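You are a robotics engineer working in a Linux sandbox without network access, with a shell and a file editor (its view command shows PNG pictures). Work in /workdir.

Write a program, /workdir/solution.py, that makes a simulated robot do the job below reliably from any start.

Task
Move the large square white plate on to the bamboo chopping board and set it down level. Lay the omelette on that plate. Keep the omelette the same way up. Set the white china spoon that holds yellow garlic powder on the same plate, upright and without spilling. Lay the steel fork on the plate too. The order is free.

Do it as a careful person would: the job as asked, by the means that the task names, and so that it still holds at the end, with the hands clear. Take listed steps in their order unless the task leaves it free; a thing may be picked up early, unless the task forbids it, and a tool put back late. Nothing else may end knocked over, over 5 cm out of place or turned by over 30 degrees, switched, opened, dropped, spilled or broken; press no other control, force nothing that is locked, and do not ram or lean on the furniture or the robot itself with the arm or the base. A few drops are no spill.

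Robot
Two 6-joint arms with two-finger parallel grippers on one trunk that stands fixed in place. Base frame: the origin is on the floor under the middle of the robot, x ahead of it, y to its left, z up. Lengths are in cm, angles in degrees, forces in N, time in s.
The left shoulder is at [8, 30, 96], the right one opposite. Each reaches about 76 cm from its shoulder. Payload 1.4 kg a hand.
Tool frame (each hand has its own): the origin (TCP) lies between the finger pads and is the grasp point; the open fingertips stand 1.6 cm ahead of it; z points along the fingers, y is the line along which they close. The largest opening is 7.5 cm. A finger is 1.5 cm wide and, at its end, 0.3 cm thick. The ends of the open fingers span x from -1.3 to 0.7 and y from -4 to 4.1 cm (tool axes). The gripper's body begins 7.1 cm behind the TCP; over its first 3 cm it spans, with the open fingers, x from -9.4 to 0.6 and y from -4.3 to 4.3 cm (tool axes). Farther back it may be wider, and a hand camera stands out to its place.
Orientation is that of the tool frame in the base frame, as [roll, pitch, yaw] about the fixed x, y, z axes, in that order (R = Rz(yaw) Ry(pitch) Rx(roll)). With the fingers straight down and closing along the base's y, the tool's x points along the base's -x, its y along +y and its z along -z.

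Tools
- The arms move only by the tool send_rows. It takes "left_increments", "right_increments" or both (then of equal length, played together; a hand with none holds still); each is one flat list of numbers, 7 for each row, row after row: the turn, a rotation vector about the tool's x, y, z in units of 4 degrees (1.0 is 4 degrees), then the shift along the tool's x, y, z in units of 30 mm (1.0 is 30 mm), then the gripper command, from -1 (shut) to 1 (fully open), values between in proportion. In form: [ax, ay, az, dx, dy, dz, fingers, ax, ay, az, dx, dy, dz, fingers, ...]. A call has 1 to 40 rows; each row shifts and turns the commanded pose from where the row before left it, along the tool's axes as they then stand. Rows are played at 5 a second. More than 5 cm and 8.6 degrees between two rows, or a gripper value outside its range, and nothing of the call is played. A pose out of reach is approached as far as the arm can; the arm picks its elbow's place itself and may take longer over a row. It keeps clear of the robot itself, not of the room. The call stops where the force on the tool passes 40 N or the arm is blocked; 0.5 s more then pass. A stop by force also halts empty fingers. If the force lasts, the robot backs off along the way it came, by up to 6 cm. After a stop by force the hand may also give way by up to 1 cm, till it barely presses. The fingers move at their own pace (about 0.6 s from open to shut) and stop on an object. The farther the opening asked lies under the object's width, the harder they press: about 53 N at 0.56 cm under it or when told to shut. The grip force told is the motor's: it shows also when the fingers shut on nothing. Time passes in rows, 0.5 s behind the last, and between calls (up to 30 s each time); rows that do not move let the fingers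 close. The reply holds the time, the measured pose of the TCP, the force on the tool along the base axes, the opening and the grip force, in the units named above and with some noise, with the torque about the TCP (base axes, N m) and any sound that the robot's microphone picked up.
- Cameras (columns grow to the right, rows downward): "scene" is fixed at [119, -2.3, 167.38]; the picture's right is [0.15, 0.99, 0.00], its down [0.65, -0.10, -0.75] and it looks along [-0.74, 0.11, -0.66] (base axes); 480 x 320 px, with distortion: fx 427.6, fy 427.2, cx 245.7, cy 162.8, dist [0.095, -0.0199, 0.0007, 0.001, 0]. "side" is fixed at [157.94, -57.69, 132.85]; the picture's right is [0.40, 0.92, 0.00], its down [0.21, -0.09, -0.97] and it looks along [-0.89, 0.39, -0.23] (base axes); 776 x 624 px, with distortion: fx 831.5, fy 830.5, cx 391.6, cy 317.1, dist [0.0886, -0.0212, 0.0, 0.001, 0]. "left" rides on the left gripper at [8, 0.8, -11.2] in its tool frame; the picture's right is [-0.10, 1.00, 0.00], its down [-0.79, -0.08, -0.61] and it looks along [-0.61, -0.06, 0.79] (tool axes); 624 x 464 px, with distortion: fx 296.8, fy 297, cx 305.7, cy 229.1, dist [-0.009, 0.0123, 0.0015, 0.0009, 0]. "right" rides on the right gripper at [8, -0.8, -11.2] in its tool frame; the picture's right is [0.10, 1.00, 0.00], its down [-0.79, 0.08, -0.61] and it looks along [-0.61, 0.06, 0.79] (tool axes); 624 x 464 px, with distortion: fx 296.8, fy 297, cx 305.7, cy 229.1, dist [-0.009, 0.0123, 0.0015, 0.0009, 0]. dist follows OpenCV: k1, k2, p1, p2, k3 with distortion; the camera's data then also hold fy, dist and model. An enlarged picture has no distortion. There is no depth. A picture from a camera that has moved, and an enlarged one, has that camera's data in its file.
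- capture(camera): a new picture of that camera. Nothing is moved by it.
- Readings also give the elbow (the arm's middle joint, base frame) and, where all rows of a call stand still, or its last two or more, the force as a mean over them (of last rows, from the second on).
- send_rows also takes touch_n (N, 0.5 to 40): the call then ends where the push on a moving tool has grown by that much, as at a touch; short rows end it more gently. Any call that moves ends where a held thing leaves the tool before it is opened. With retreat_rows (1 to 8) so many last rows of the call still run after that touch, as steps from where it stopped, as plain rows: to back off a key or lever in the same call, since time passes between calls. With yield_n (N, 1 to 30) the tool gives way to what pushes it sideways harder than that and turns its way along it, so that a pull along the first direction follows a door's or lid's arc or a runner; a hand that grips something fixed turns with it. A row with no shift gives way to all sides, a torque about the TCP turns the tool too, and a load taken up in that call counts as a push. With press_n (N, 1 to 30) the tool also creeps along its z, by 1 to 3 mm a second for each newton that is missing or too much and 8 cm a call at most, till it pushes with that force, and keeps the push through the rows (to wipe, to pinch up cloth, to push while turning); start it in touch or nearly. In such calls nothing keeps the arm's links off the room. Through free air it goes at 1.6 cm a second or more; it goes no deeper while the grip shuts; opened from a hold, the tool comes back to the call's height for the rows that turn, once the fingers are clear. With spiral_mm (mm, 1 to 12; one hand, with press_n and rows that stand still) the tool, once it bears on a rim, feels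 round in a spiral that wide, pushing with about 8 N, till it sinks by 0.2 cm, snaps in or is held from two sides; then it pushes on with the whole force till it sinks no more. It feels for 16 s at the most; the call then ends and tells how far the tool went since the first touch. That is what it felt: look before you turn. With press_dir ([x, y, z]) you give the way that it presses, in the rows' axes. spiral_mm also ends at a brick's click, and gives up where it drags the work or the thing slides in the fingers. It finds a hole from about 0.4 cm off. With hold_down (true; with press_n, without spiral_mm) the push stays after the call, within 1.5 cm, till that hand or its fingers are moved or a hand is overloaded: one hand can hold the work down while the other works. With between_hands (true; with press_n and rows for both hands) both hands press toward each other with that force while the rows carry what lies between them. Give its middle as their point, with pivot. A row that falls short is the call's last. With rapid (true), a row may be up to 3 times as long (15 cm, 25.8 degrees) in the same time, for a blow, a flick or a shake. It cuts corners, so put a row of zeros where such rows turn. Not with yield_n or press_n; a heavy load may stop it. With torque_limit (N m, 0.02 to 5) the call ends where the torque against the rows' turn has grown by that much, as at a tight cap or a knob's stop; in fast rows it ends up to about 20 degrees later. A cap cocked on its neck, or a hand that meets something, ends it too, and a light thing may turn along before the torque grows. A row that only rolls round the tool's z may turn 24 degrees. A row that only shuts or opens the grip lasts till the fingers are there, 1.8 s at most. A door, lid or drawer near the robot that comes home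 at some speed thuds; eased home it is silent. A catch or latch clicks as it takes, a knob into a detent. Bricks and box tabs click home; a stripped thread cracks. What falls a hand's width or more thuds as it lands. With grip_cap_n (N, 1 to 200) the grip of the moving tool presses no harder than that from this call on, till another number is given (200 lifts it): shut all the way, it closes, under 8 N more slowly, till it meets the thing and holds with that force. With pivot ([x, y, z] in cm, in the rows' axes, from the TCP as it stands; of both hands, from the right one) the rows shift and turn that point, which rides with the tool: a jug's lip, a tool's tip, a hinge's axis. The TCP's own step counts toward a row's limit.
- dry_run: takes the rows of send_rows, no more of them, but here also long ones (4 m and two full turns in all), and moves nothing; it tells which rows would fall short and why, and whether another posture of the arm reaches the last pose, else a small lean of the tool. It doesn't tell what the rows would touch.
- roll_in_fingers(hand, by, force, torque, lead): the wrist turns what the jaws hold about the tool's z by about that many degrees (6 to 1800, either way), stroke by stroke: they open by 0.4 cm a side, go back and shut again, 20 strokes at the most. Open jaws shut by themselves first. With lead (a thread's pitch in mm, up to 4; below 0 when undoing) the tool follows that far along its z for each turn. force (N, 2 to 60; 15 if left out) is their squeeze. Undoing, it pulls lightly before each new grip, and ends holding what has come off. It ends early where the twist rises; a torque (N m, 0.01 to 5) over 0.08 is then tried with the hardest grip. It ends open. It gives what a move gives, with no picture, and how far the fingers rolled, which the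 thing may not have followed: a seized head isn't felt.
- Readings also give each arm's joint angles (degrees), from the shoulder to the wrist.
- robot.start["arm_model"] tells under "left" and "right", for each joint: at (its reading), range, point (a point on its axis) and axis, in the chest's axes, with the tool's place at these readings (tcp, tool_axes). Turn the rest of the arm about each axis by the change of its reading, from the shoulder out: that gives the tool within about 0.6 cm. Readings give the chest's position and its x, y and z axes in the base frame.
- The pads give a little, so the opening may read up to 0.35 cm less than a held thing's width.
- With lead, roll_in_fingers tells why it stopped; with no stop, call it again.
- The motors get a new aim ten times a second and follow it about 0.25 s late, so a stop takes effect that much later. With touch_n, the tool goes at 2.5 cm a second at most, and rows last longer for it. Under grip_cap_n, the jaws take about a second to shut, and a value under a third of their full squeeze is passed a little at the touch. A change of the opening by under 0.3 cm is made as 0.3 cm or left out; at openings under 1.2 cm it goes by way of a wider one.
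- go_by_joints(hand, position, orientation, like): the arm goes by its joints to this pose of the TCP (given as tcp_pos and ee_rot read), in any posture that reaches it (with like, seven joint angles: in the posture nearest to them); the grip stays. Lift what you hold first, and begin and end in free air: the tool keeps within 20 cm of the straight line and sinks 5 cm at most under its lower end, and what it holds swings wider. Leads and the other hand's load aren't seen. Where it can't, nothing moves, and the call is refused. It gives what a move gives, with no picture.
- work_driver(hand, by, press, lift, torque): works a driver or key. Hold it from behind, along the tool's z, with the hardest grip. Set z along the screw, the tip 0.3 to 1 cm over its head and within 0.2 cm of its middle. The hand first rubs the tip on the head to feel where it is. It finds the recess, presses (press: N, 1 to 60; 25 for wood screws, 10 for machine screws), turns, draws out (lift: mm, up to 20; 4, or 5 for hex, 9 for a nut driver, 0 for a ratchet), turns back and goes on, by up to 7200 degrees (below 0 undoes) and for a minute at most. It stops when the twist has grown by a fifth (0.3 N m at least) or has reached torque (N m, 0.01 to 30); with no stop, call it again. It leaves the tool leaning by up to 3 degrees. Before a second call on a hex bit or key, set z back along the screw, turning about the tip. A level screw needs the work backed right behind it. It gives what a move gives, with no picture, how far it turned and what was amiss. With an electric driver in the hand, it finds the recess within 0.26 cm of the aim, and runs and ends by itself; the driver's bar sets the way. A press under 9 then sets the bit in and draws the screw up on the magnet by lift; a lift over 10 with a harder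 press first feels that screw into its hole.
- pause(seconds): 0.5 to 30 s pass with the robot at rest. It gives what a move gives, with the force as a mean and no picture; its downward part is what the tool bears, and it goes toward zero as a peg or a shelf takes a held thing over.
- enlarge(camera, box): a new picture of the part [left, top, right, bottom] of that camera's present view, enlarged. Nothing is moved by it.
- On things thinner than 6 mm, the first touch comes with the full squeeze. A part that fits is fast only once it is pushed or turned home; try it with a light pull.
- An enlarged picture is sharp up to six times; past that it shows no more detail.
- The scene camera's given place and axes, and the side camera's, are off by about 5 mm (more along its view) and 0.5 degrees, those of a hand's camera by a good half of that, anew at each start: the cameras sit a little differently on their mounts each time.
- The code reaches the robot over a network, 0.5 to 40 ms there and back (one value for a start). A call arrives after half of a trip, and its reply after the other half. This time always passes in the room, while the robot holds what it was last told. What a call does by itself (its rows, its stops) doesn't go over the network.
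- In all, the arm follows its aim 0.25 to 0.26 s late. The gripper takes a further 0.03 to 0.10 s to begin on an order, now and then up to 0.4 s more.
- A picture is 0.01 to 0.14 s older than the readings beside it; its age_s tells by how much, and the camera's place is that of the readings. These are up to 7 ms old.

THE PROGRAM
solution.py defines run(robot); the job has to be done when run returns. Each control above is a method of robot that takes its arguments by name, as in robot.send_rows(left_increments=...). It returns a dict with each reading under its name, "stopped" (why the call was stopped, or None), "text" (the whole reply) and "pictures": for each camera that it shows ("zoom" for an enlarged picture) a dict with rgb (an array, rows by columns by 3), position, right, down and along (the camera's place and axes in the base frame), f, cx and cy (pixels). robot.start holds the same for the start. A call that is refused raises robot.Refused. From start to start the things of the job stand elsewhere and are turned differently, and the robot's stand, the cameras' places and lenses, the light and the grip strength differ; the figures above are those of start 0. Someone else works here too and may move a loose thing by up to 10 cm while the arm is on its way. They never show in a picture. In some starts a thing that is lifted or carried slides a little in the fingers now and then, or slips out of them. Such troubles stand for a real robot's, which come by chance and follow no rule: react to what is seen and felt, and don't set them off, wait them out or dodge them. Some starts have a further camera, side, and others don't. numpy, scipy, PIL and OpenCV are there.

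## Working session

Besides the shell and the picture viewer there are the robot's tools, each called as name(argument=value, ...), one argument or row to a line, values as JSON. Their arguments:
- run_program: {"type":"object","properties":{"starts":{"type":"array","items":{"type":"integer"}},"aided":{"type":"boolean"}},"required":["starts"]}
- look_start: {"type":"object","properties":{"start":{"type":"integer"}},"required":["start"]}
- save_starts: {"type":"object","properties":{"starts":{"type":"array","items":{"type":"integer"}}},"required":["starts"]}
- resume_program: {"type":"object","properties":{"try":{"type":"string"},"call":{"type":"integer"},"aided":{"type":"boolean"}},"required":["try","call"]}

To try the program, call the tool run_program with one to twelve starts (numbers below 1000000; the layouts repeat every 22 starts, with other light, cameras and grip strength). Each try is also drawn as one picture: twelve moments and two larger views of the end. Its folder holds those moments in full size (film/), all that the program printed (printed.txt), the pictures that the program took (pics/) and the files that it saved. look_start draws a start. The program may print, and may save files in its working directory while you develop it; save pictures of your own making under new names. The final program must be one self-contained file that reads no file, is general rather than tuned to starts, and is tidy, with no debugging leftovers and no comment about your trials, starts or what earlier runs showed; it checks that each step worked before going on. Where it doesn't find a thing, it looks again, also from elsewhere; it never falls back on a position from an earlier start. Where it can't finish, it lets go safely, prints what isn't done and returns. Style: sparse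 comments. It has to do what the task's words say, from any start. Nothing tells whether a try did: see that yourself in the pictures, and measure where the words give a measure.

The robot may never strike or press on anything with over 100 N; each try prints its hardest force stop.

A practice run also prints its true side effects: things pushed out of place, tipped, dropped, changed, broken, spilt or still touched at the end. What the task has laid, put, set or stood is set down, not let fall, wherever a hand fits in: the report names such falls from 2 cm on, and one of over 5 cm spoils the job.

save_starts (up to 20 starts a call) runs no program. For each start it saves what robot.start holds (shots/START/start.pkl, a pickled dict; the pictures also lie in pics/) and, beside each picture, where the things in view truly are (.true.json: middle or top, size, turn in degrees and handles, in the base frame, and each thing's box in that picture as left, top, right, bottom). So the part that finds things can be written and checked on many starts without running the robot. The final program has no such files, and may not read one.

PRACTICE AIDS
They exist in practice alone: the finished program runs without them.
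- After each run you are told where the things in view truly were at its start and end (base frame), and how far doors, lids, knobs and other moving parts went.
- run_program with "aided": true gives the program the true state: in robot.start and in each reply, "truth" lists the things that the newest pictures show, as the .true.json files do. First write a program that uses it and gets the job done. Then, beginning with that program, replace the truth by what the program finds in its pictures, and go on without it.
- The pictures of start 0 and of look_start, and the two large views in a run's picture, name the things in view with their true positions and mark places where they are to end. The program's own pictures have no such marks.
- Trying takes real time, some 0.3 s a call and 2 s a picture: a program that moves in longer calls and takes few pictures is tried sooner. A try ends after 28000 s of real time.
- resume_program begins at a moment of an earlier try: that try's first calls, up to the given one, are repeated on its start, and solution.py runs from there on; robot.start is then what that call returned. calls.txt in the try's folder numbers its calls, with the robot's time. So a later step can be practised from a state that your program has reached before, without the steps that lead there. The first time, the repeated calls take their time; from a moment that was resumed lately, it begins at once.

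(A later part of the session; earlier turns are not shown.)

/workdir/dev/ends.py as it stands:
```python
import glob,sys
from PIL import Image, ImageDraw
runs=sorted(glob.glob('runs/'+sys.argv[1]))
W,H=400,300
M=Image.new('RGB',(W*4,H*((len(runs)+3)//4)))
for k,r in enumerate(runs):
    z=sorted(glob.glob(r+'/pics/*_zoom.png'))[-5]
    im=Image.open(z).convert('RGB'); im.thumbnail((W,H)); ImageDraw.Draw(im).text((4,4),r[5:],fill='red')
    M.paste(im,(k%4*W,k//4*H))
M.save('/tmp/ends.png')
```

run_program(
  starts=[539,540,541,542,543,544,545,546,547,548,549],
)

```text
start 539: the program ran to its end; ended at 308 s after 163 calls; force stops 0; side effects: none; picture: runs/061_start539/film.png
truly, at the start (base frame, cm): square dinner plate middle [50.0, -12.0, 93.1], turned -90.0 degrees; chopping board top [50.7, 10.5, 91.7], turned 0.0 degrees; omelette middle [46.5, 33.0, 91.0]; china garlic spoon middle [54.3, 29.4, 91.4], turned -143.0 degrees; fork middle [39.8, 44.7, 91.1], turned 51.0 degrees; bamboo chopping board middle [49.0, 13.0, 90.9], turned 0.0 degrees; kitchen scale tare button middle [39.4, -17.5, 91.9], slid to -0.0 (shut 0.0, open 0.2); kitchen scale middle [48.0, -12.0, 90.9], turned -90.0 degrees
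truly, at the end (base frame, cm): square dinner plate middle [49.5, 11.7, 93.0], turned -90.0 degrees; chopping board top [50.7, 10.5, 91.7], turned 0.0 degrees; omelette middle [46.5, 7.9, 93.6]; china garlic spoon middle [52.3, 15.2, 93.9], turned 156.0 degrees; fork middle [49.3, 12.3, 94.1], turned -24.0 degrees; kitchen scale tare button middle [39.4, -17.5, 91.9], slid to -0.0 (shut 0.0, open 0.2); bamboo chopping board middle [49.0, 13.0, 90.9], turned 0.0 degrees; kitchen scale middle [48.0, -12.0, 90.9], turned -90.0 degrees
truly, parts that move: kitchen scale tare button slides from 0 (shut) to 2 (open) mm: -0 at the start, -0 to -0 on the way, -0 at the end; top right island drawer slides from 0 (shut) to 475 (open) mm: 0 at the start, 0 to 0 on the way, 0 at the end; second right island drawer slides from 0 (shut) to 475 (open) mm: 0 at the start, 0 to 0 on the way, 0 at the end; island cupboard door turns from 0 (shut) to 108 (open) degrees: 0 at the start, 0 to 0 on the way, 0 at the end

start 540: the program ran to its end; ended at 308 s after 159 calls; force stops 0; side effects: none; picture: runs/061_start540/film.png
truly, at the start (base frame, cm): square dinner plate middle [50.0, -22.0, 93.1], turned -90.0 degrees; chopping board top [50.7, 0.5, 91.7], turned 0.0 degrees; omelette middle [46.5, 23.0, 91.0]; china garlic spoon middle [56.9, 20.2, 91.4], turned -170.0 degrees; fork middle [43.2, 34.4, 91.1], turned 64.0 degrees; kitchen scale tare button middle [39.4, -27.5, 91.9], slid to -0.0 (shut 0.0, open 0.2); bamboo chopping board middle [49.0, 3.0, 90.9], turned 0.0 degrees; kitchen scale middle [48.0, -22.0, 90.9], turned -90.0 degrees
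truly, at the end (base frame, cm): square dinner plate middle [49.0, 1.7, 93.0], turned -90.0 degrees; chopping board top [50.7, 0.5, 91.7], turned 0.0 degrees; omelette middle [45.9, -1.3, 93.6]; china garlic spoon middle [52.8, 4.8, 93.9], turned 145.0 degrees; fork middle [48.4, 2.9, 94.0], turned -35.0 degrees; kitchen scale tare button middle [39.4, -27.5, 91.9], slid to -0.0 (shut 0.0, open 0.2); kitchen scale middle [48.0, -22.0, 90.9], turned -90.0 degrees; bamboo chopping board middle [49.0, 3.0, 90.9], turned 0.0 degrees
truly, parts that move: kitchen scale tare button slides from 0 (shut) to 2 (open) mm: -0 at the start, -0 to -0 on the way, -0 at the end; top right island drawer slides from 0 (shut) to 475 (open) mm: 0 at the start, 0 to 0 on the way, 0 at the end; second right island drawer slides from 0 (shut) to 475 (open) mm: 0 at the start, 0 to 0 on the way, 0 at the end

start 541: the program ran to its end; ended at 310 s after 161 calls; force stops 0; side effects: none; picture: runs/061_start541/film.png
truly, at the start (base frame, cm): square dinner plate middle [50.0, -12.0, 93.1], turned -90.0 degrees; chopping board top [50.7, 10.5, 91.7], turned 0.0 degrees; omelette middle [46.5, 33.0, 91.0]; china garlic spoon middle [50.6, 43.3, 91.4], turned -153.0 degrees; fork middle [37.2, 40.0, 91.1], turned -97.0 degrees; bamboo chopping board middle [49.0, 13.0, 90.9], turned 0.0 degrees; kitchen scale tare button middle [39.4, -17.5, 91.9], slid to -0.0 (shut 0.0, open 0.2); kitchen scale middle [48.0, -12.0, 90.9], turned -90.0 degrees
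truly, at the end (base frame, cm): square dinner plate middle [49.0, 11.1, 93.0], turned -91.0 degrees; chopping board top [50.7, 10.5, 91.7], turned 0.0 degrees; omelette middle [48.6, 6.9, 93.6]; china garlic spoon middle [52.8, 15.1, 93.9], turned 157.0 degrees; fork middle [49.6, 11.8, 94.1], turned 156.0 degrees; kitchen scale tare button middle [39.4, -17.5, 91.9], slid to -0.0 (shut 0.0, open 0.2); bamboo chopping board middle [49.0, 13.0, 90.9], turned 0.0 degrees; kitchen scale middle [48.0, -12.0, 90.9], turned -90.0 degrees
truly, parts that move: kitchen scale tare button slides from 0 (shut) to 2 (open) mm: -0 at the start, -0 to -0 on the way, -0 at the end; top right island drawer slides from 0 (shut) to 475 (open) mm: 0 at the start, 0 to 0 on the way, 0 at the end; second right island drawer slides from 0 (shut) to 475 (open) mm: 0 at the start, 0 to 0 on the way, 0 at the end; island cupboard door turns from 0 (shut) to 108 (open) degrees: 0 at the start, 0 to 0 on the way, 0 at the end

start 542: the program ran to its end; ended at 319 s after 159 calls; force stops 0; side effects: none; picture: runs/061_start542/film.png
truly, at the start (base frame, cm): square dinner plate middle [50.0, -12.0, 93.1], turned -90.0 degrees; chopping board top [50.7, 10.5, 91.7], turned 0.0 degrees; omelette middle [46.5, 33.0, 91.0]; china garlic spoon middle [54.7, 43.5, 91.4], turned -128.0 degrees; fork middle [39.5, 36.7, 91.1], turned 61.0 degrees; bamboo chopping board middle [49.0, 13.0, 90.9], turned 0.0 degrees; kitchen scale tare button middle [39.4, -17.5, 91.9], slid to -0.0 (shut 0.0, open 0.2); kitchen scale middle [48.0, -12.0, 90.9], turned -90.0 degrees
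truly, at the end (base frame, cm): square dinner plate middle [49.1, 11.8, 93.0], turned -90.0 degrees; chopping board top [50.7, 10.5, 91.7], turned 0.0 degrees; omelette middle [48.6, 7.5, 93.6]; china garlic spoon middle [53.1, 15.3, 93.9], turned 157.0 degrees; fork middle [49.1, 12.9, 94.1], turned -23.0 degrees; kitchen scale tare button middle [39.4, -17.5, 91.9], slid to -0.0 (shut 0.0, open 0.2); bamboo chopping board middle [49.0, 13.0, 90.9], turned 0.0 degrees; kitchen scale middle [48.0, -12.0, 90.9], turned -90.0 degrees
truly, parts that move: kitchen scale tare button slides from 0 (shut) to 2 (open) mm: -0 at the start, -0 to -0 on the way, -0 at the end; top right island drawer slides from 0 (shut) to 475 (open) mm: 0 at the start, 0 to 0 on the way, 0 at the end; second right island drawer slides from 0 (shut) to 475 (open) mm: 0 at the start, 0 to 0 on the way, 0 at the end; island cupboard door turns from 0 (shut) to 108 (open) degrees: 0 at the start, 0 to 0 on the way, 0 at the end

start 543: the program ran to its end; ended at 313 s after 161 calls; force stops 0; side effects: none; picture: runs/061_start543/film.png
truly, at the start (base frame, cm): square dinner plate middle [50.0, -12.0, 93.1], turned -90.0 degrees; chopping board top [50.7, 10.5, 91.7], turned 0.0 degrees; omelette middle [46.5, 33.0, 91.0]; china garlic spoon middle [56.9, 41.3, 91.4], turned 45.0 degrees; fork middle [41.1, 46.8, 91.1], turned 69.0 degrees; bamboo chopping board middle [49.0, 13.0, 90.9], turned 0.0 degrees; kitchen scale tare button middle [39.4, -17.5, 91.9], slid to -0.0 (shut 0.0, open 0.2); kitchen scale middle [48.0, -12.0, 90.9], turned -90.0 degrees
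truly, at the end (base frame, cm): square dinner plate middle [49.4, 11.5, 93.0], turned -90.0 degrees; chopping board top [50.7, 10.5, 91.7], turned 0.0 degrees; omelette middle [46.7, 8.0, 93.6]; china garlic spoon middle [50.8, 16.7, 93.9], turned -25.0 degrees; fork middle [49.8, 13.1, 94.1], turned -23.0 degrees; kitchen scale tare button middle [39.4, -17.5, 91.9], slid to -0.0 (shut 0.0, open 0.2); bamboo chopping board middle [49.0, 13.0, 90.9], turned 0.0 degrees
truly, parts that move: kitchen scale tare button slides from 0 (shut) to 2 (open) mm: -0 at the start, -0 to -0 on the way, -0 at the end; top right island drawer slides from 0 (shut) to 475 (open) mm: 0 at the start, 0 to 0 on the way, 0 at the end; second right island drawer slides from 0 (shut) to 475 (open) mm: 0 at the start, 0 to 0 on the way, 0 at the end; island cupboard door turns from 0 (shut) to 108 (open) degrees: 0 at the start, 0 to 0 on the way, 0 at the end

start 544: the program ran to its end; ended at 295 s after 160 calls; force stops 0; side effects: none; picture: runs/061_start544/film.png
truly, at the start (base frame, cm): square dinner plate middle [50.0, -12.0, 93.1], turned -90.0 degrees; chopping board top [50.7, 10.5, 91.7], turned 0.0 degrees; omelette middle [46.5, 33.0, 91.0]; china garlic spoon middle [57.2, 42.0, 91.4], turned -117.0 degrees; fork middle [43.0, 48.3, 91.1], turned -107.0 degrees; bamboo chopping board middle [49.0, 13.0, 90.9], turned 0.0 degrees; kitchen scale tare button middle [39.4, -17.5, 91.9], slid to -0.0 (shut 0.0, open 0.2); kitchen scale middle [48.0, -12.0, 90.9], turned -90.0 degrees
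truly, at the end (base frame, cm): square dinner plate middle [49.0, 11.5, 93.0], turned -90.0 degrees; chopping board top [50.7, 10.5, 91.7], turned 0.0 degrees; omelette middle [48.2, 7.0, 93.6]; china garlic spoon middle [52.1, 15.1, 93.9], turned 156.0 degrees; fork middle [49.3, 12.1, 94.1], turned 157.0 degrees; kitchen scale tare button middle [39.4, -17.5, 91.9], slid to -0.0 (shut 0.0, open 0.2); bamboo chopping board middle [49.0, 13.0, 90.9], turned 0.0 degrees
truly, parts that move: kitchen scale tare button slides from 0 (shut) to 2 (open) mm: -0 at the start, -0 to -0 on the way, -0 at the end; top right island drawer slides from 0 (shut) to 475 (open) mm: 0 at the start, 0 to 0 on the way, 0 at the end; second right island drawer slides from 0 (shut) to 475 (open) mm: 0 at the start, 0 to 0 on the way, 0 at the end

start 545: the program ran to its end; ended at 311 s after 164 calls; force stops 0; side effects: none; picture: runs/061_start545/film.png
truly, at the start (base frame, cm): square dinner plate middle [55.0, -7.0, 93.1], turned -90.0 degrees; chopping board top [55.7, 15.5, 91.7], turned 0.0 degrees; omelette middle [51.5, 38.0, 91.0]; china garlic spoon middle [56.2, 46.8, 91.4], turned -156.0 degrees; fork middle [42.8, 50.3, 91.1], turned -95.0 degrees; kitchen scale tare button middle [44.4, -12.5, 91.9], slid to -0.0 (shut 0.0, open 0.2); bamboo chopping board middle [54.0, 18.0, 90.9], turned 0.0 degrees; kitchen scale middle [53.0, -7.0, 90.9], turned -90.0 degrees; top right island drawer middle [62.7, -13.0, 77.9], slid to 0.0 (shut 0.0, open 47.5); island cupboard door middle [42.9, 44.9, 51.0], turned to 0.0 degrees (shut 0.0, open 108.0); second right island drawer middle [62.7, -13.0, 63.5], slid to 0.0 (shut 0.0, open 47.5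)
truly, at the end (base frame, cm): square dinner plate middle [54.5, 16.6, 93.0], turned -90.0 degrees; chopping board top [55.7, 15.5, 91.7], turned 0.0 degrees; omelette middle [52.4, 12.6, 93.6]; china garlic spoon middle [56.3, 20.8, 93.9], turned 164.0 degrees; fork middle [53.1, 17.9, 94.3], turned 168.0 degrees; bamboo chopping board middle [54.0, 18.0, 90.9], turned 0.0 degrees; kitchen scale tare button middle [44.4, -12.5, 91.9], slid to -0.0 (shut 0.0, open 0.2)
truly, parts that move: kitchen scale tare button slides from 0 (shut) to 2 (open) mm: -0 at the start, -0 to -0 on the way, -0 at the end; top right island drawer slides from 0 (shut) to 475 (open) mm: 0 at the start, 0 to 0 on the way, 0 at the end; island cupboard door turns from 0 (shut) to 108 (open) degrees: 0 at the start, 0 to 0 on the way, 0 at the end; second right island drawer slides from 0 (shut) to 475 (open) mm: 0 at the start, 0 to 0 on the way, 0 at the end

start 546: the program ran to its end; ended at 292 s after 158 calls; force stops 0; side effects: none; picture: runs/061_start546/film.png
truly, at the start (base frame, cm): square dinner plate middle [50.0, -12.0, 93.1], turned -90.0 degrees; chopping board top [50.7, 10.5, 91.7], turned 0.0 degrees; omelette middle [46.5, 33.0, 91.0]; china garlic spoon middle [58.0, 32.1, 91.4], turned -93.0 degrees; fork middle [37.9, 46.8, 91.1], turned -90.0 degrees; bamboo chopping board middle [49.0, 13.0, 90.9], turned 0.0 degrees; kitchen scale tare button middle [39.4, -17.5, 91.9], slid to -0.0 (shut 0.0, open 0.2); kitchen scale middle [48.0, -12.0, 90.9], turned -90.0 degrees
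truly, at the end (base frame, cm): square dinner plate middle [49.4, 11.8, 93.0], turned -91.0 degrees; chopping board top [50.7, 10.5, 91.7], turned 0.0 degrees; omelette middle [46.8, 8.0, 93.6]; china garlic spoon middle [52.4, 15.3, 93.9], turned 155.0 degrees; fork middle [50.2, 12.0, 94.0], turned 158.0 degrees; kitchen scale tare button middle [39.4, -17.5, 91.9], slid to -0.0 (shut 0.0, open 0.2); bamboo chopping board middle [49.0, 13.0, 90.9], turned 0.0 degrees; kitchen scale middle [48.0, -12.0, 90.9], turned -90.0 degrees
truly, parts that move: kitchen scale tare button slides from 0 (shut) to 2 (open) mm: -0 at the start, -0 to -0 on the way, -0 at the end; top right island drawer slides from 0 (shut) to 475 (open) mm: 0 at the start, 0 to 0 on the way, 0 at the end; second right island drawer slides from 0 (shut) to 475 (open) mm: 0 at the start, 0 to 0 on the way, 0 at the end; island cupboard door turns from 0 (shut) to 108 (open) degrees: 0 at the start, 0 to 0 on the way, 0 at the end

start 547: the program ran to its end; ended at 289 s after 157 calls; force stops 0; side effects: none; picture: runs/061_start547/film.png
truly, at the start (base frame, cm): square dinner plate middle [50.0, -12.0, 93.1], turned -90.0 degrees; chopping board top [50.7, 10.5, 91.7], turned 0.0 degrees; omelette middle [46.5, 33.0, 91.0]; china garlic spoon middle [54.8, 28.7, 91.4], turned 168.0 degrees; fork middle [43.4, 39.2, 91.1], turned -180.0 degrees; bamboo chopping board middle [49.0, 13.0, 90.9], turned 0.0 degrees; kitchen scale tare button middle [39.4, -17.5, 91.9], slid to -0.0 (shut 0.0, open 0.2); kitchen scale middle [48.0, -12.0, 90.9], turned -90.0 degrees
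truly, at the end (base frame, cm): square dinner plate middle [49.1, 11.7, 93.0], turned -90.0 degrees; chopping board top [50.7, 10.5, 91.7], turned 0.0 degrees; omelette middle [46.1, 7.7, 93.6]; china garlic spoon middle [51.8, 15.2, 93.9], turned 157.0 degrees; fork middle [48.0, 12.6, 94.3], turned 160.0 degrees; kitchen scale tare button middle [39.4, -17.5, 91.9], slid to -0.0 (shut 0.0, open 0.2); bamboo chopping board middle [49.0, 13.0, 90.9], turned 0.0 degrees
truly, parts that move: kitchen scale tare button slides from 0 (shut) to 2 (open) mm: -0 at the start, -0 to -0 on the way, -0 at the end; top right island drawer slides from 0 (shut) to 475 (open) mm: 0 at the start, 0 to 0 on the way, 0 at the end; second right island drawer slides from 0 (shut) to 475 (open) mm: 0 at the start, 0 to 0 on the way, 0 at the end; island cupboard door turns from 0 (shut) to 108 (open) degrees: 0 at the start, 0 to 0 on the way, 0 at the end

start 548: the program ran to its end; ended at 304 s after 161 calls; force stops 0; side effects: none; picture: runs/061_start548/film.png
truly, at the start (base frame, cm): square dinner plate middle [50.0, -12.0, 93.1], turned -90.0 degrees; chopping board top [50.7, 10.5, 91.7], turned 0.0 degrees; omelette middle [46.5, 33.0, 91.0]; china garlic spoon middle [56.3, 32.0, 91.4], turned -147.0 degrees; fork middle [44.8, 45.5, 91.1], turned 12.0 degrees; bamboo chopping board middle [49.0, 13.0, 90.9], turned 0.0 degrees; kitchen scale tare button middle [39.4, -17.5, 91.9], slid to -0.0 (shut 0.0, open 0.2); kitchen scale middle [48.0, -12.0, 90.9], turned -90.0 degrees
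truly, at the end (base frame, cm): square dinner plate middle [49.5, 11.7, 93.0], turned -90.0 degrees; chopping board top [50.7, 10.5, 91.7], turned 0.0 degrees; omelette middle [49.0, 7.2, 93.6]; china garlic spoon middle [52.4, 15.4, 93.9], turned 157.0 degrees; fork middle [49.0, 12.4, 94.0], turned -21.0 degrees; kitchen scale tare button middle [39.4, -17.5, 91.9], slid to -0.0 (shut 0.0, open 0.2); bamboo chopping board middle [49.0, 13.0, 90.9], turned 0.0 degrees
truly, parts that move: kitchen scale tare button slides from 0 (shut) to 2 (open) mm: -0 at the start, -0 to -0 on the way, -0 at the end; top right island drawer slides from 0 (shut) to 475 (open) mm: 0 at the start, 0 to 0 on the way, 0 at the end; second right island drawer slides from 0 (shut) to 475 (open) mm: 0 at the start, 0 to 0 on the way, 0 at the end

start 549: the program ran to its end; ended at 300 s after 160 calls; force stops 0; side effects: none; picture: runs/061_start549/film.png
truly, at the start (base frame, cm): square dinner plate middle [50.0, -17.0, 93.1], turned -90.0 degrees; chopping board top [50.7, 5.5, 91.7], turned 0.0 degrees; omelette middle [46.5, 28.0, 91.0]; china garlic spoon middle [57.0, 29.9, 91.4], turned -90.0 degrees; fork middle [38.0, 32.0, 91.1], turned -90.0 degrees; kitchen scale tare button middle [39.4, -22.5, 91.9], slid to -0.0 (shut 0.0, open 0.2); bamboo chopping board middle [49.0, 8.0, 90.9], turned 0.0 degrees; kitchen scale middle [48.0, -17.0, 90.9], turned -90.0 degrees
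truly, at the end (base frame, cm): square dinner plate middle [48.9, 6.2, 93.0], turned -90.0 degrees; chopping board top [50.7, 5.5, 91.7], turned 0.0 degrees; omelette middle [45.9, 2.7, 93.6]; china garlic spoon middle [51.0, 11.4, 93.9], turned -34.0 degrees; fork middle [49.8, 6.9, 94.1], turned 152.0 degrees; kitchen scale tare button middle [39.4, -22.5, 91.9], slid to -0.0 (shut 0.0, open 0.2); bamboo chopping board middle [49.0, 8.0, 90.9], turned 0.0 degrees; kitchen scale middle [48.0, -17.0, 90.9], turned -90.0 degrees
truly, parts that move: kitchen scale tare button slides from 0 (shut) to 2 (open) mm: -0 at the start, -0 to -0 on the way, -0 at the end; top right island drawer slides from 0 (shut) to 475 (open) mm: 0 at the start, 0 to 0 on the way, 0 at the end; second right island drawer slides from 0 (shut) to 475 (open) mm: 0 at the start, 0 to 0 on the way, 0 at the end; island cupboard door turns from 0 (shut) to 108 (open) degrees: 0 at the start, 0 to 0 on the way, 0 at the end
```

```bash
cd /workdir && md5sum solution.py /tmp/final_e.py && python3 dev/ends.py '061_*' && ls
```

```text
8e6223a720b3a432d609d817d8f9e561  solution.py
8e6223a720b3a432d609d817d8f9e561  /tmp/final_e.py
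dev
pics
runs
shots
solution.py
src
start0
viz
```

View /tmp/ends.png

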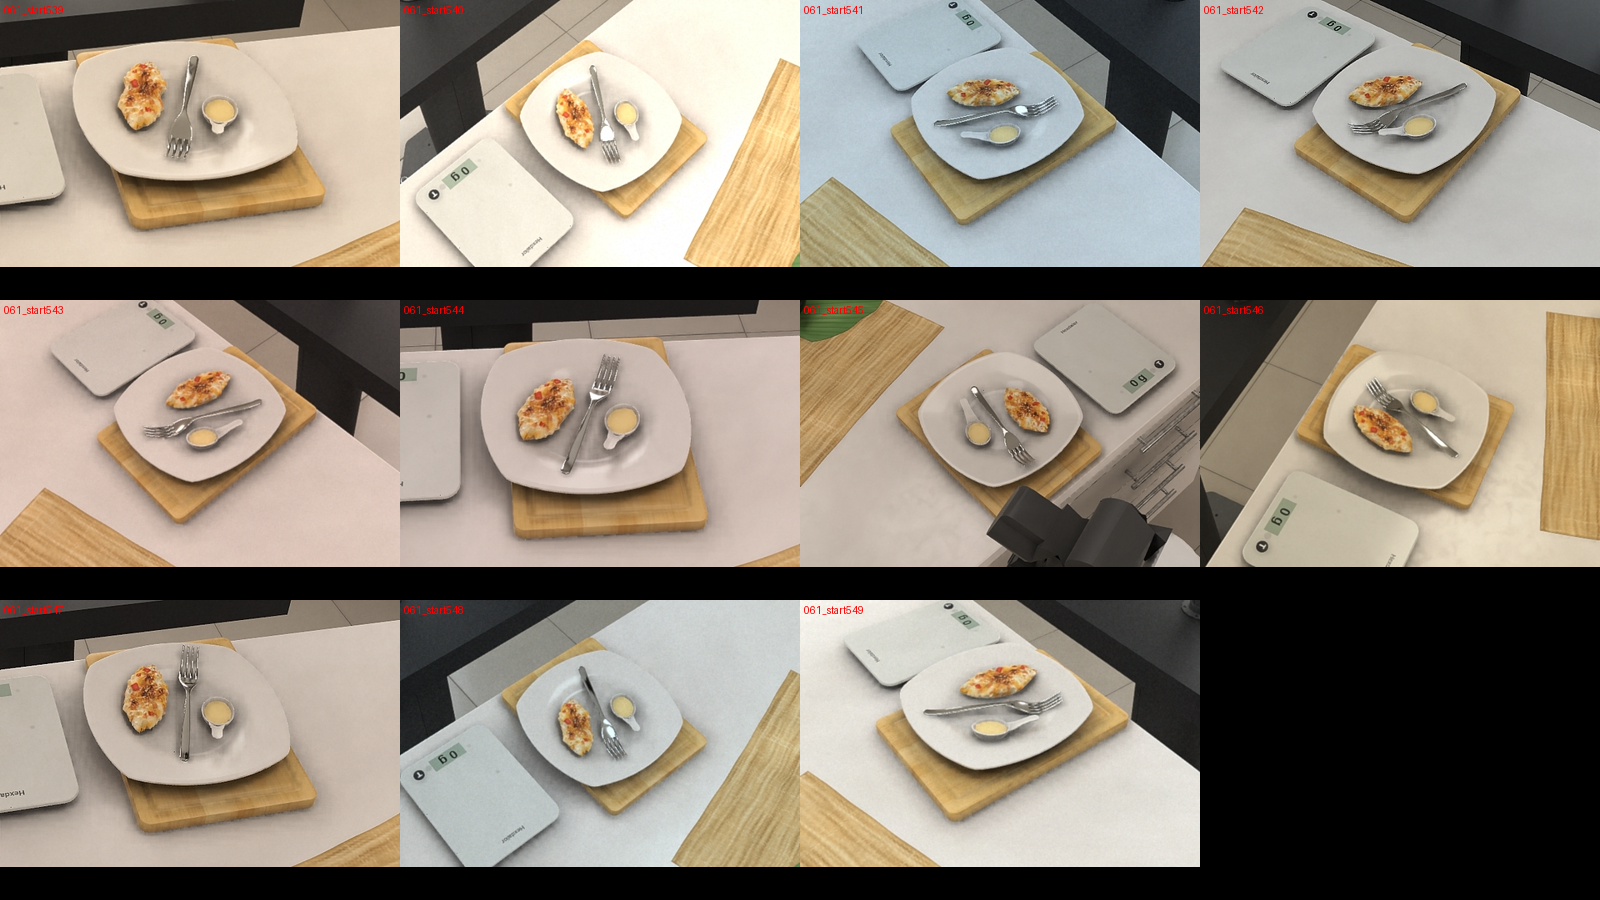

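run_program(
  starts=[550,551,552,553,554,555,556,557,558,559,560],
)

```text
start 550: the program ran to its end; ended at 979 s after 427 calls; force stops 0; side effects: none; picture: runs/062_start550/film.png
truly, at the start (base frame, cm): square dinner plate middle [50.0, -12.0, 93.1], turned -90.0 degrees; chopping board top [50.7, 10.5, 91.7], turned 0.0 degrees; omelette middle [46.5, 33.0, 91.0]; china garlic spoon middle [57.9, 30.4, 91.4], turned 100.0 degrees; fork middle [35.4, 42.6, 91.1], turned 83.0 degrees; bamboo chopping board middle [49.0, 13.0, 90.9], turned 0.0 degrees; kitchen scale tare button middle [39.4, -17.5, 91.9], slid to -0.0 (shut 0.0, open 0.2); kitchen scale middle [48.0, -12.0, 90.9], turned -90.0 degrees
truly, at the end (base frame, cm): square dinner plate middle [49.0, 12.0, 93.0], turned -90.0 degrees; chopping board top [50.7, 10.5, 91.7], turned 0.0 degrees; omelette middle [46.5, 33.0, 91.0]; china garlic spoon middle [57.9, 30.4, 91.4], turned 100.0 degrees; fork middle [48.8, 12.5, 94.1], turned -22.0 degrees; kitchen scale tare button middle [39.4, -17.5, 91.9], slid to -0.0 (shut 0.0, open 0.2); bamboo chopping board middle [49.0, 13.0, 90.9], turned 0.0 degrees
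truly, parts that move: kitchen scale tare button slides from 0 (shut) to 2 (open) mm: -0 at the start, -0 to -0 on the way, -0 at the end; top right island drawer slides from 0 (shut) to 475 (open) mm: 0 at the start, 0 to 0 on the way, 0 at the end; island cupboard door turns from 0 (shut) to 108 (open) degrees: 0 at the start, 0 to 0 on the way, 0 at the end; second right island drawer slides from 0 (shut) to 475 (open) mm: 0 at the start, 0 to 0 on the way, 0 at the end
Not done: the omelette is not on the plate; the garlic spoon is not on the plate (the omelette is not to be found, or cannot be taken)

start 551: the program ran to its end; ended at 595 s after 264 calls; force stops 0; side effects: none; picture: runs/062_start551/film.png
truly, at the start (base frame, cm): square dinner plate middle [55.0, -22.0, 93.1], turned -90.0 degrees; chopping board top [55.7, 0.5, 91.7], turned 0.0 degrees; omelette middle [51.5, 23.0, 91.0]; china garlic spoon middle [58.8, 29.0, 91.4], turned 113.0 degrees; fork middle [41.5, 28.7, 91.1], turned -78.0 degrees; kitchen scale middle [53.0, -22.0, 90.9], turned -90.0 degrees; top right island drawer middle [62.7, -28.0, 77.9], slid to 0.0 (shut 0.0, open 47.5); bamboo chopping board middle [54.0, 3.0, 90.9], turned 0.0 degrees; island cupboard door middle [42.9, 29.9, 51.0], turned to 0.0 degrees (shut 0.0, open 108.0); second right island drawer middle [62.7, -28.0, 63.5], slid to 0.0 (shut 0.0, open 47.5)
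truly, at the end (base frame, cm): square dinner plate middle [54.2, 2.8, 93.0], turned -94.0 degrees; chopping board top [55.7, 0.5, 91.7], turned 0.0 degrees; omelette middle [50.4, 0.7, 93.5]; china garlic spoon middle [58.1, 5.8, 93.9], turned 150.0 degrees; fork middle [53.9, 3.1, 94.0], turned -49.0 degrees; kitchen scale tare button middle [44.2, -27.6, 91.9], slid to -0.0 (shut 0.0, open 0.2); kitchen scale middle [52.9, -22.4, 90.9], turned -92.0 degrees
truly, parts that move: top right island drawer slides from 0 (shut) to 475 (open) mm: 0 at the start, 0 to 0 on the way, 0 at the end; island cupboard door turns from 0 (shut) to 108 (open) degrees: 0 at the start, 0 to 0 on the way, 0 at the end; second right island drawer slides from 0 (shut) to 475 (open) mm: 0 at the start, 0 to 0 on the way, 0 at the end; kitchen scale tare button slides from 0 (shut) to 2 (open) mm: -0 at the start, -0 to -0 on the way, -0 at the end

start 552: the program ran to its end; ended at 295 s after 160 calls; force stops 0; side effects: none; picture: runs/062_start552/film.png
truly, at the start (base frame, cm): square dinner plate middle [50.0, -12.0, 93.1], turned -90.0 degrees; chopping board top [50.7, 10.5, 91.7], turned 0.0 degrees; omelette middle [46.5, 33.0, 91.0]; china garlic spoon middle [54.1, 41.5, 91.4], turned 93.0 degrees; fork middle [38.3, 38.6, 91.1], turned -132.0 degrees; bamboo chopping board middle [49.0, 13.0, 90.9], turned 0.0 degrees; kitchen scale tare button middle [39.4, -17.5, 91.9], slid to -0.0 (shut 0.0, open 0.2); kitchen scale middle [48.0, -12.0, 90.9], turned -90.0 degrees
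truly, at the end (base frame, cm): square dinner plate middle [49.0, 11.7, 93.0], turned -90.0 degrees; chopping board top [50.7, 10.5, 91.7], turned 0.0 degrees; omelette middle [47.9, 7.4, 93.6]; china garlic spoon middle [49.7, 16.3, 93.9], turned -33.0 degrees; fork middle [49.5, 12.0, 94.1], turned 154.0 degrees; kitchen scale tare button middle [39.4, -17.5, 91.9], slid to -0.0 (shut 0.0, open 0.2); bamboo chopping board middle [49.0, 13.0, 90.9], turned 0.0 degrees; kitchen scale middle [48.0, -12.0, 90.9], turned -90.0 degrees
truly, parts that move: kitchen scale tare button slides from 0 (shut) to 2 (open) mm: -0 at the start, -0 to -0 on the way, -0 at the end; top right island drawer slides from 0 (shut) to 475 (open) mm: 0 at the start, 0 to 0 on the way, 0 at the end; second right island drawer slides from 0 (shut) to 475 (open) mm: 0 at the start, 0 to 0 on the way, 0 at the end; island cupboard door turns from 0 (shut) to 108 (open) degrees: 0 at the start, 0 to 0 on the way, 0 at the end

start 553: the program ran to its end; ended at 317 s after 163 calls; force stops 0; side effects: none; picture: runs/062_start553/film.png
truly, at the start (base frame, cm): square dinner plate middle [55.0, -7.0, 93.1], turned -90.0 degrees; chopping board top [55.7, 15.5, 91.7], turned 0.0 degrees; omelette middle [51.5, 38.0, 91.0]; china garlic spoon middle [62.0, 39.9, 91.4], turned -90.0 degrees; fork middle [43.0, 42.0, 91.1], turned -90.0 degrees; kitchen scale tare button middle [44.4, -12.5, 91.9], slid to -0.0 (shut 0.0, open 0.2); bamboo chopping board middle [54.0, 18.0, 90.9], turned 0.0 degrees; kitchen scale middle [53.0, -7.0, 90.9], turned -90.0 degrees; top right island drawer middle [62.7, -13.0, 77.9], slid to 0.0 (shut 0.0, open 47.5); island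 cupboard door middle [42.9, 44.9, 51.0], turned to 0.0 degrees (shut 0.0, open 108.0); second right island drawer middle [62.7, -13.0, 63.5], slid to 0.0 (shut 0.0, open 47.5)
truly, at the end (base frame, cm): square dinner plate middle [53.7, 16.5, 93.0], turned -90.0 degrees; chopping board top [55.7, 15.5, 91.7], turned 0.0 degrees; omelette middle [52.0, 12.3, 93.6]; china garlic spoon middle [53.8, 21.9, 93.9], turned -20.0 degrees; fork middle [54.1, 17.0, 94.1], turned 166.0 degrees; bamboo chopping board middle [54.0, 18.0, 90.9], turned 0.0 degrees; kitchen scale tare button middle [44.4, -12.5, 91.9], slid to -0.0 (shut 0.0, open 0.2)
truly, parts that move: kitchen scale tare button slides from 0 (shut) to 2 (open) mm: -0 at the start, -0 to -0 on the way, -0 at the end; top right island drawer slides from 0 (shut) to 475 (open) mm: 0 at the start, 0 to 0 on the way, 0 at the end; island cupboard door turns from 0 (shut) to 108 (open) degrees: 0 at the start, 0 to 0 on the way, 0 at the end; second right island drawer slides from 0 (shut) to 475 (open) mm: 0 at the start, 0 to 0 on the way, 0 at the end

start 554: the program ran to its end; ended at 299 s after 161 calls; force stops 0; side effects: none; picture: runs/062_start554/film.png
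truly, at the start (base frame, cm): square dinner plate middle [55.0, -7.0, 93.1], turned -90.0 degrees; chopping board top [55.7, 15.5, 91.7], turned 0.0 degrees; omelette middle [51.5, 38.0, 91.0]; china garlic spoon middle [61.9, 47.1, 91.4], turned 97.0 degrees; fork middle [46.0, 55.9, 91.1], turned -74.0 degrees; kitchen scale tare button middle [44.4, -12.5, 91.9], slid to -0.0 (shut 0.0, open 0.2); bamboo chopping board middle [54.0, 18.0, 90.9], turned 0.0 degrees; kitchen scale middle [53.0, -7.0, 90.9], turned -90.0 degrees; top right island drawer middle [62.7, -13.0, 77.9], slid to 0.0 (shut 0.0, open 47.5); island cupboard door middle [42.9, 44.9, 51.0], turned to 0.0 degrees (shut 0.0, open 108.0); second right island drawer middle [62.7, -13.0, 63.5], slid to 0.0 (shut 0.0, open 47.5)
truly, at the end (base frame, cm): square dinner plate middle [54.3, 16.6, 93.0], turned -90.0 degrees; chopping board top [55.7, 15.5, 91.7], turned 0.0 degrees; omelette middle [52.4, 12.4, 93.6]; china garlic spoon middle [53.0, 21.9, 93.9], turned -10.0 degrees; fork middle [54.6, 16.9, 94.1], turned 163.0 degrees; bamboo chopping board middle [54.0, 18.0, 90.9], turned 0.0 degrees; kitchen scale tare button middle [44.4, -12.5, 91.9], slid to -0.0 (shut 0.0, open 0.2)
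truly, parts that move: kitchen scale tare button slides from 0 (shut) to 2 (open) mm: -0 at the start, -0 to -0 on the way, -0 at the end; top right island drawer slides from 0 (shut) to 475 (open) mm: 0 at the start, 0 to 0 on the way, 0 at the end; island cupboard door turns from 0 (shut) to 108 (open) degrees: 0 at the start, 0 to 0 on the way, 0 at the end; second right island drawer slides from 0 (shut) to 475 (open) mm: 0 at the start, 0 to 0 on the way, 0 at the end

start 555: the program ran to its end; ended at 296 s after 159 calls; force stops 0; side effects: none; picture: runs/062_start555/film.png
truly, at the start (base frame, cm): square dinner plate middle [50.0, -12.0, 93.1], turned -90.0 degrees; chopping board top [50.7, 10.5, 91.7], turned 0.0 degrees; omelette middle [46.5, 33.0, 91.0]; china garlic spoon middle [48.3, 41.4, 91.4], turned 47.0 degrees; fork middle [35.0, 41.0, 91.1], turned -90.0 degrees; bamboo chopping board middle [49.0, 13.0, 90.9], turned 0.0 degrees; kitchen scale tare button middle [39.4, -17.5, 91.9], slid to -0.0 (shut 0.0, open 0.2); kitchen scale middle [48.0, -12.0, 90.9], turned -90.0 degrees
truly, at the end (base frame, cm): square dinner plate middle [49.3, 11.5, 93.0], turned -90.0 degrees; chopping board top [50.7, 10.5, 91.7], turned 0.0 degrees; omelette middle [46.7, 7.5, 93.6]; china garlic spoon middle [50.1, 16.3, 93.9], turned -23.0 degrees; fork middle [49.5, 11.9, 94.1], turned 157.0 degrees; kitchen scale tare button middle [39.4, -17.5, 91.9], slid to -0.0 (shut 0.0, open 0.2); bamboo chopping board middle [49.0, 13.0, 90.9], turned 0.0 degrees
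truly, parts that move: kitchen scale tare button slides from 0 (shut) to 2 (open) mm: -0 at the start, -0 to -0 on the way, -0 at the end; top right island drawer slides from 0 (shut) to 475 (open) mm: 0 at the start, 0 to 0 on the way, 0 at the end; second right island drawer slides from 0 (shut) to 475 (open) mm: 0 at the start, 0 to 0 on the way, 0 at the end; island cupboard door turns from 0 (shut) to 108 (open) degrees: 0 at the start, 0 to 0 on the way, 0 at the end

start 556: the program ran to its end; ended at 304 s after 162 calls; force stops 0; side effects: none; picture: runs/062_start556/film.png
truly, at the start (base frame, cm): square dinner plate middle [50.0, -12.0, 93.1], turned -90.0 degrees; chopping board top [50.7, 10.5, 91.7], turned 0.0 degrees; omelette middle [46.5, 33.0, 91.0]; china garlic spoon middle [55.1, 38.8, 91.4], turned -90.0 degrees; fork middle [43.9, 44.9, 91.1], turned 70.0 degrees; bamboo chopping board middle [49.0, 13.0, 90.9], turned 0.0 degrees; kitchen scale tare button middle [39.4, -17.5, 91.9], slid to -0.0 (shut 0.0, open 0.2); kitchen scale middle [48.0, -12.0, 90.9], turned -90.0 degrees
truly, at the end (base frame, cm): square dinner plate middle [49.2, 11.4, 93.0], turned -90.0 degrees; chopping board top [50.7, 10.5, 91.7], turned 0.0 degrees; omelette middle [46.3, 7.7, 93.6]; china garlic spoon middle [51.5, 15.3, 93.9], turned 148.0 degrees; fork middle [48.7, 12.2, 94.0], turned -27.0 degrees; kitchen scale tare button middle [39.4, -17.5, 91.9], slid to -0.0 (shut 0.0, open 0.2); bamboo chopping board middle [49.0, 13.0, 90.9], turned 0.0 degrees
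truly, parts that move: kitchen scale tare button slides from 0 (shut) to 2 (open) mm: -0 at the start, -0 to -0 on the way, -0 at the end; top right island drawer slides from 0 (shut) to 475 (open) mm: 0 at the start, 0 to 0 on the way, 0 at the end; second right island drawer slides from 0 (shut) to 475 (open) mm: 0 at the start, 0 to 0 on the way, 0 at the end; island cupboard door turns from 0 (shut) to 108 (open) degrees: 0 at the start, 0 to 0 on the way, 0 at the end

start 557: the program ran to its end; ended at 291 s after 158 calls; force stops 0; side effects: none; picture: runs/062_start557/film.png
truly, at the start (base frame, cm): square dinner plate middle [50.0, -12.0, 93.1], turned -90.0 degrees; chopping board top [50.7, 10.5, 91.7], turned 0.0 degrees; omelette middle [46.5, 33.0, 91.0]; china garlic spoon middle [52.1, 29.6, 91.4], turned -136.0 degrees; fork middle [41.3, 41.4, 91.1], turned 177.0 degrees; bamboo chopping board middle [49.0, 13.0, 90.9], turned 0.0 degrees; kitchen scale tare button middle [39.4, -17.5, 91.9], slid to -0.0 (shut 0.0, open 0.2); kitchen scale middle [48.0, -12.0, 90.9], turned -90.0 degrees
truly, at the end (base frame, cm): square dinner plate middle [49.4, 11.7, 93.0], turned -90.0 degrees; chopping board top [50.7, 10.5, 91.7], turned 0.0 degrees; omelette middle [48.6, 7.1, 93.6]; china garlic spoon middle [52.4, 15.2, 93.9], turned 157.0 degrees; fork middle [49.9, 12.0, 94.1], turned 157.0 degrees; kitchen scale tare button middle [39.4, -17.5, 91.9], slid to -0.0 (shut 0.0, open 0.2); bamboo chopping board middle [49.0, 13.0, 90.9], turned 0.0 degrees
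truly, parts that move: kitchen scale tare button slides from 0 (shut) to 2 (open) mm: -0 at the start, -0 to -0 on the way, -0 at the end; top right island drawer slides from 0 (shut) to 475 (open) mm: 0 at the start, 0 to 0 on the way, 0 at the end; second right island drawer slides from 0 (shut) to 475 (open) mm: 0 at the start, 0 to 0 on the way, 0 at the end; island cupboard door turns from 0 (shut) to 108 (open) degrees: 0 at the start, 0 to 0 on the way, 0 at the end

start 558: the program ran to its end; ended at 287 s after 159 calls; force stops 0; side effects: none; picture: runs/062_start558/film.png
truly, at the start (base frame, cm): square dinner plate middle [50.0, -12.0, 93.1], turned -90.0 degrees; chopping board top [50.7, 10.5, 91.7], turned 0.0 degrees; omelette middle [46.5, 33.0, 91.0]; china garlic spoon middle [55.4, 36.6, 91.4], turned -45.0 degrees; fork middle [36.4, 38.3, 91.1], turned -98.0 degrees; bamboo chopping board middle [49.0, 13.0, 90.9], turned 0.0 degrees; kitchen scale tare button middle [39.4, -17.5, 91.9], slid to -0.0 (shut 0.0, open 0.2); kitchen scale middle [48.0, -12.0, 90.9], turned -90.0 degrees
truly, at the end (base frame, cm): square dinner plate middle [48.9, 11.7, 93.0], turned -90.0 degrees; chopping board top [50.7, 10.5, 91.7], turned 0.0 degrees; omelette middle [48.3, 7.3, 93.6]; china garlic spoon middle [49.2, 16.9, 93.9], turned -23.0 degrees; fork middle [49.4, 12.3, 94.1], turned 156.0 degrees; bamboo chopping board middle [49.0, 13.0, 90.9], turned 0.0 degrees
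truly, parts that move: kitchen scale tare button slides from 0 (shut) to 2 (open) mm: -0 at the start, -0 to -0 on the way, -0 at the end; top right island drawer slides from 0 (shut) to 475 (open) mm: 0 at the start, 0 to 0 on the way, 0 at the end; second right island drawer slides from 0 (shut) to 475 (open) mm: 0 at the start, 0 to 0 on the way, 0 at the end; island cupboard door turns from 0 (shut) to 108 (open) degrees: 0 at the start, 0 to 0 on the way, 0 at the end

start 559: the program ran to its end; ended at 367 s after 191 calls; force stops 0; side effects: none; picture: runs/062_start559/film.png
truly, at the start (base frame, cm): square dinner plate middle [50.0, -12.0, 93.1], turned -90.0 degrees; chopping board top [50.7, 10.5, 91.7], turned 0.0 degrees; omelette middle [46.5, 33.0, 91.0]; china garlic spoon middle [56.4, 43.0, 91.4], turned 178.0 degrees; fork middle [42.7, 47.6, 91.1], turned -74.0 degrees; bamboo chopping board middle [49.0, 13.0, 90.9], turned 0.0 degrees; kitchen scale tare button middle [39.4, -17.5, 91.9], slid to -0.0 (shut 0.0, open 0.2); kitchen scale middle [48.0, -12.0, 90.9], turned -90.0 degrees
truly, at the end (base frame, cm): square dinner plate middle [49.6, 11.5, 93.0], turned -91.0 degrees; chopping board top [50.7, 10.5, 91.7], turned 0.0 degrees; omelette middle [48.8, 7.1, 93.6]; china garlic spoon middle [52.3, 15.9, 93.9], turned 165.0 degrees; fork middle [48.2, 12.7, 94.3], turned 158.0 degrees; kitchen scale tare button middle [39.4, -17.5, 91.9], slid to -0.0 (shut 0.0, open 0.2); bamboo chopping board middle [49.0, 13.0, 90.9], turned 0.0 degrees; kitchen scale middle [48.0, -12.0, 90.9], turned -90.0 degrees
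truly, parts that move: kitchen scale tare button slides from 0 (shut) to 2 (open) mm: -0 at the start, -0 to -0 on the way, -0 at the end; top right island drawer slides from 0 (shut) to 475 (open) mm: 0 at the start, 0 to 0 on the way, 0 at the end; second right island drawer slides from 0 (shut) to 475 (open) mm: 0 at the start, 0 to 0 on the way, 0 at the end; island cupboard door turns from 0 (shut) to 108 (open) degrees: 0 at the start, 0 to 0 on the way, 0 at the end

start 560: the program ran to its end; ended at 302 s after 162 calls; force stops 0; side effects: none; picture: runs/062_start560/film.png
truly, at the start (base frame, cm): square dinner plate middle [50.0, -12.0, 93.1], turned -90.0 degrees; chopping board top [50.7, 10.5, 91.7], turned 0.0 degrees; omelette middle [46.5, 33.0, 91.0]; china garlic spoon middle [55.0, 39.7, 91.4], turned 38.0 degrees; fork middle [37.5, 43.9, 91.1], turned 83.0 degrees; bamboo chopping board middle [49.0, 13.0, 90.9], turned 0.0 degrees; kitchen scale tare button middle [39.4, -17.5, 91.9], slid to -0.0 (shut 0.0, open 0.2); kitchen scale middle [48.0, -12.0, 90.9], turned -90.0 degrees
truly, at the end (base frame, cm): square dinner plate middle [49.2, 11.7, 93.0], turned -90.0 degrees; chopping board top [50.7, 10.5, 91.7], turned 0.0 degrees; omelette middle [48.7, 7.1, 93.6]; china garlic spoon middle [49.7, 16.5, 93.9], turned -19.0 degrees; fork middle [48.8, 12.4, 94.1], turned -20.0 degrees; kitchen scale tare button middle [39.4, -17.5, 91.9], slid to -0.0 (shut 0.0, open 0.2); bamboo chopping board middle [49.0, 13.0, 90.9], turned 0.0 degrees
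truly, parts that move: kitchen scale tare button slides from 0 (shut) to 2 (open) mm: -0 at the start, -0 to -0 on the way, -0 at the end; top right island drawer slides from 0 (shut) to 475 (open) mm: 0 at the start, 0 to 0 on the way, 0 at the end; second right island drawer slides from 0 (shut) to 475 (open) mm: 0 at the start, 0 to 0 on the way, 0 at the end; island cupboard door turns from 0 (shut) to 108 (open) degrees: 0 at the start, 0 to 0 on the way, 0 at the end
```

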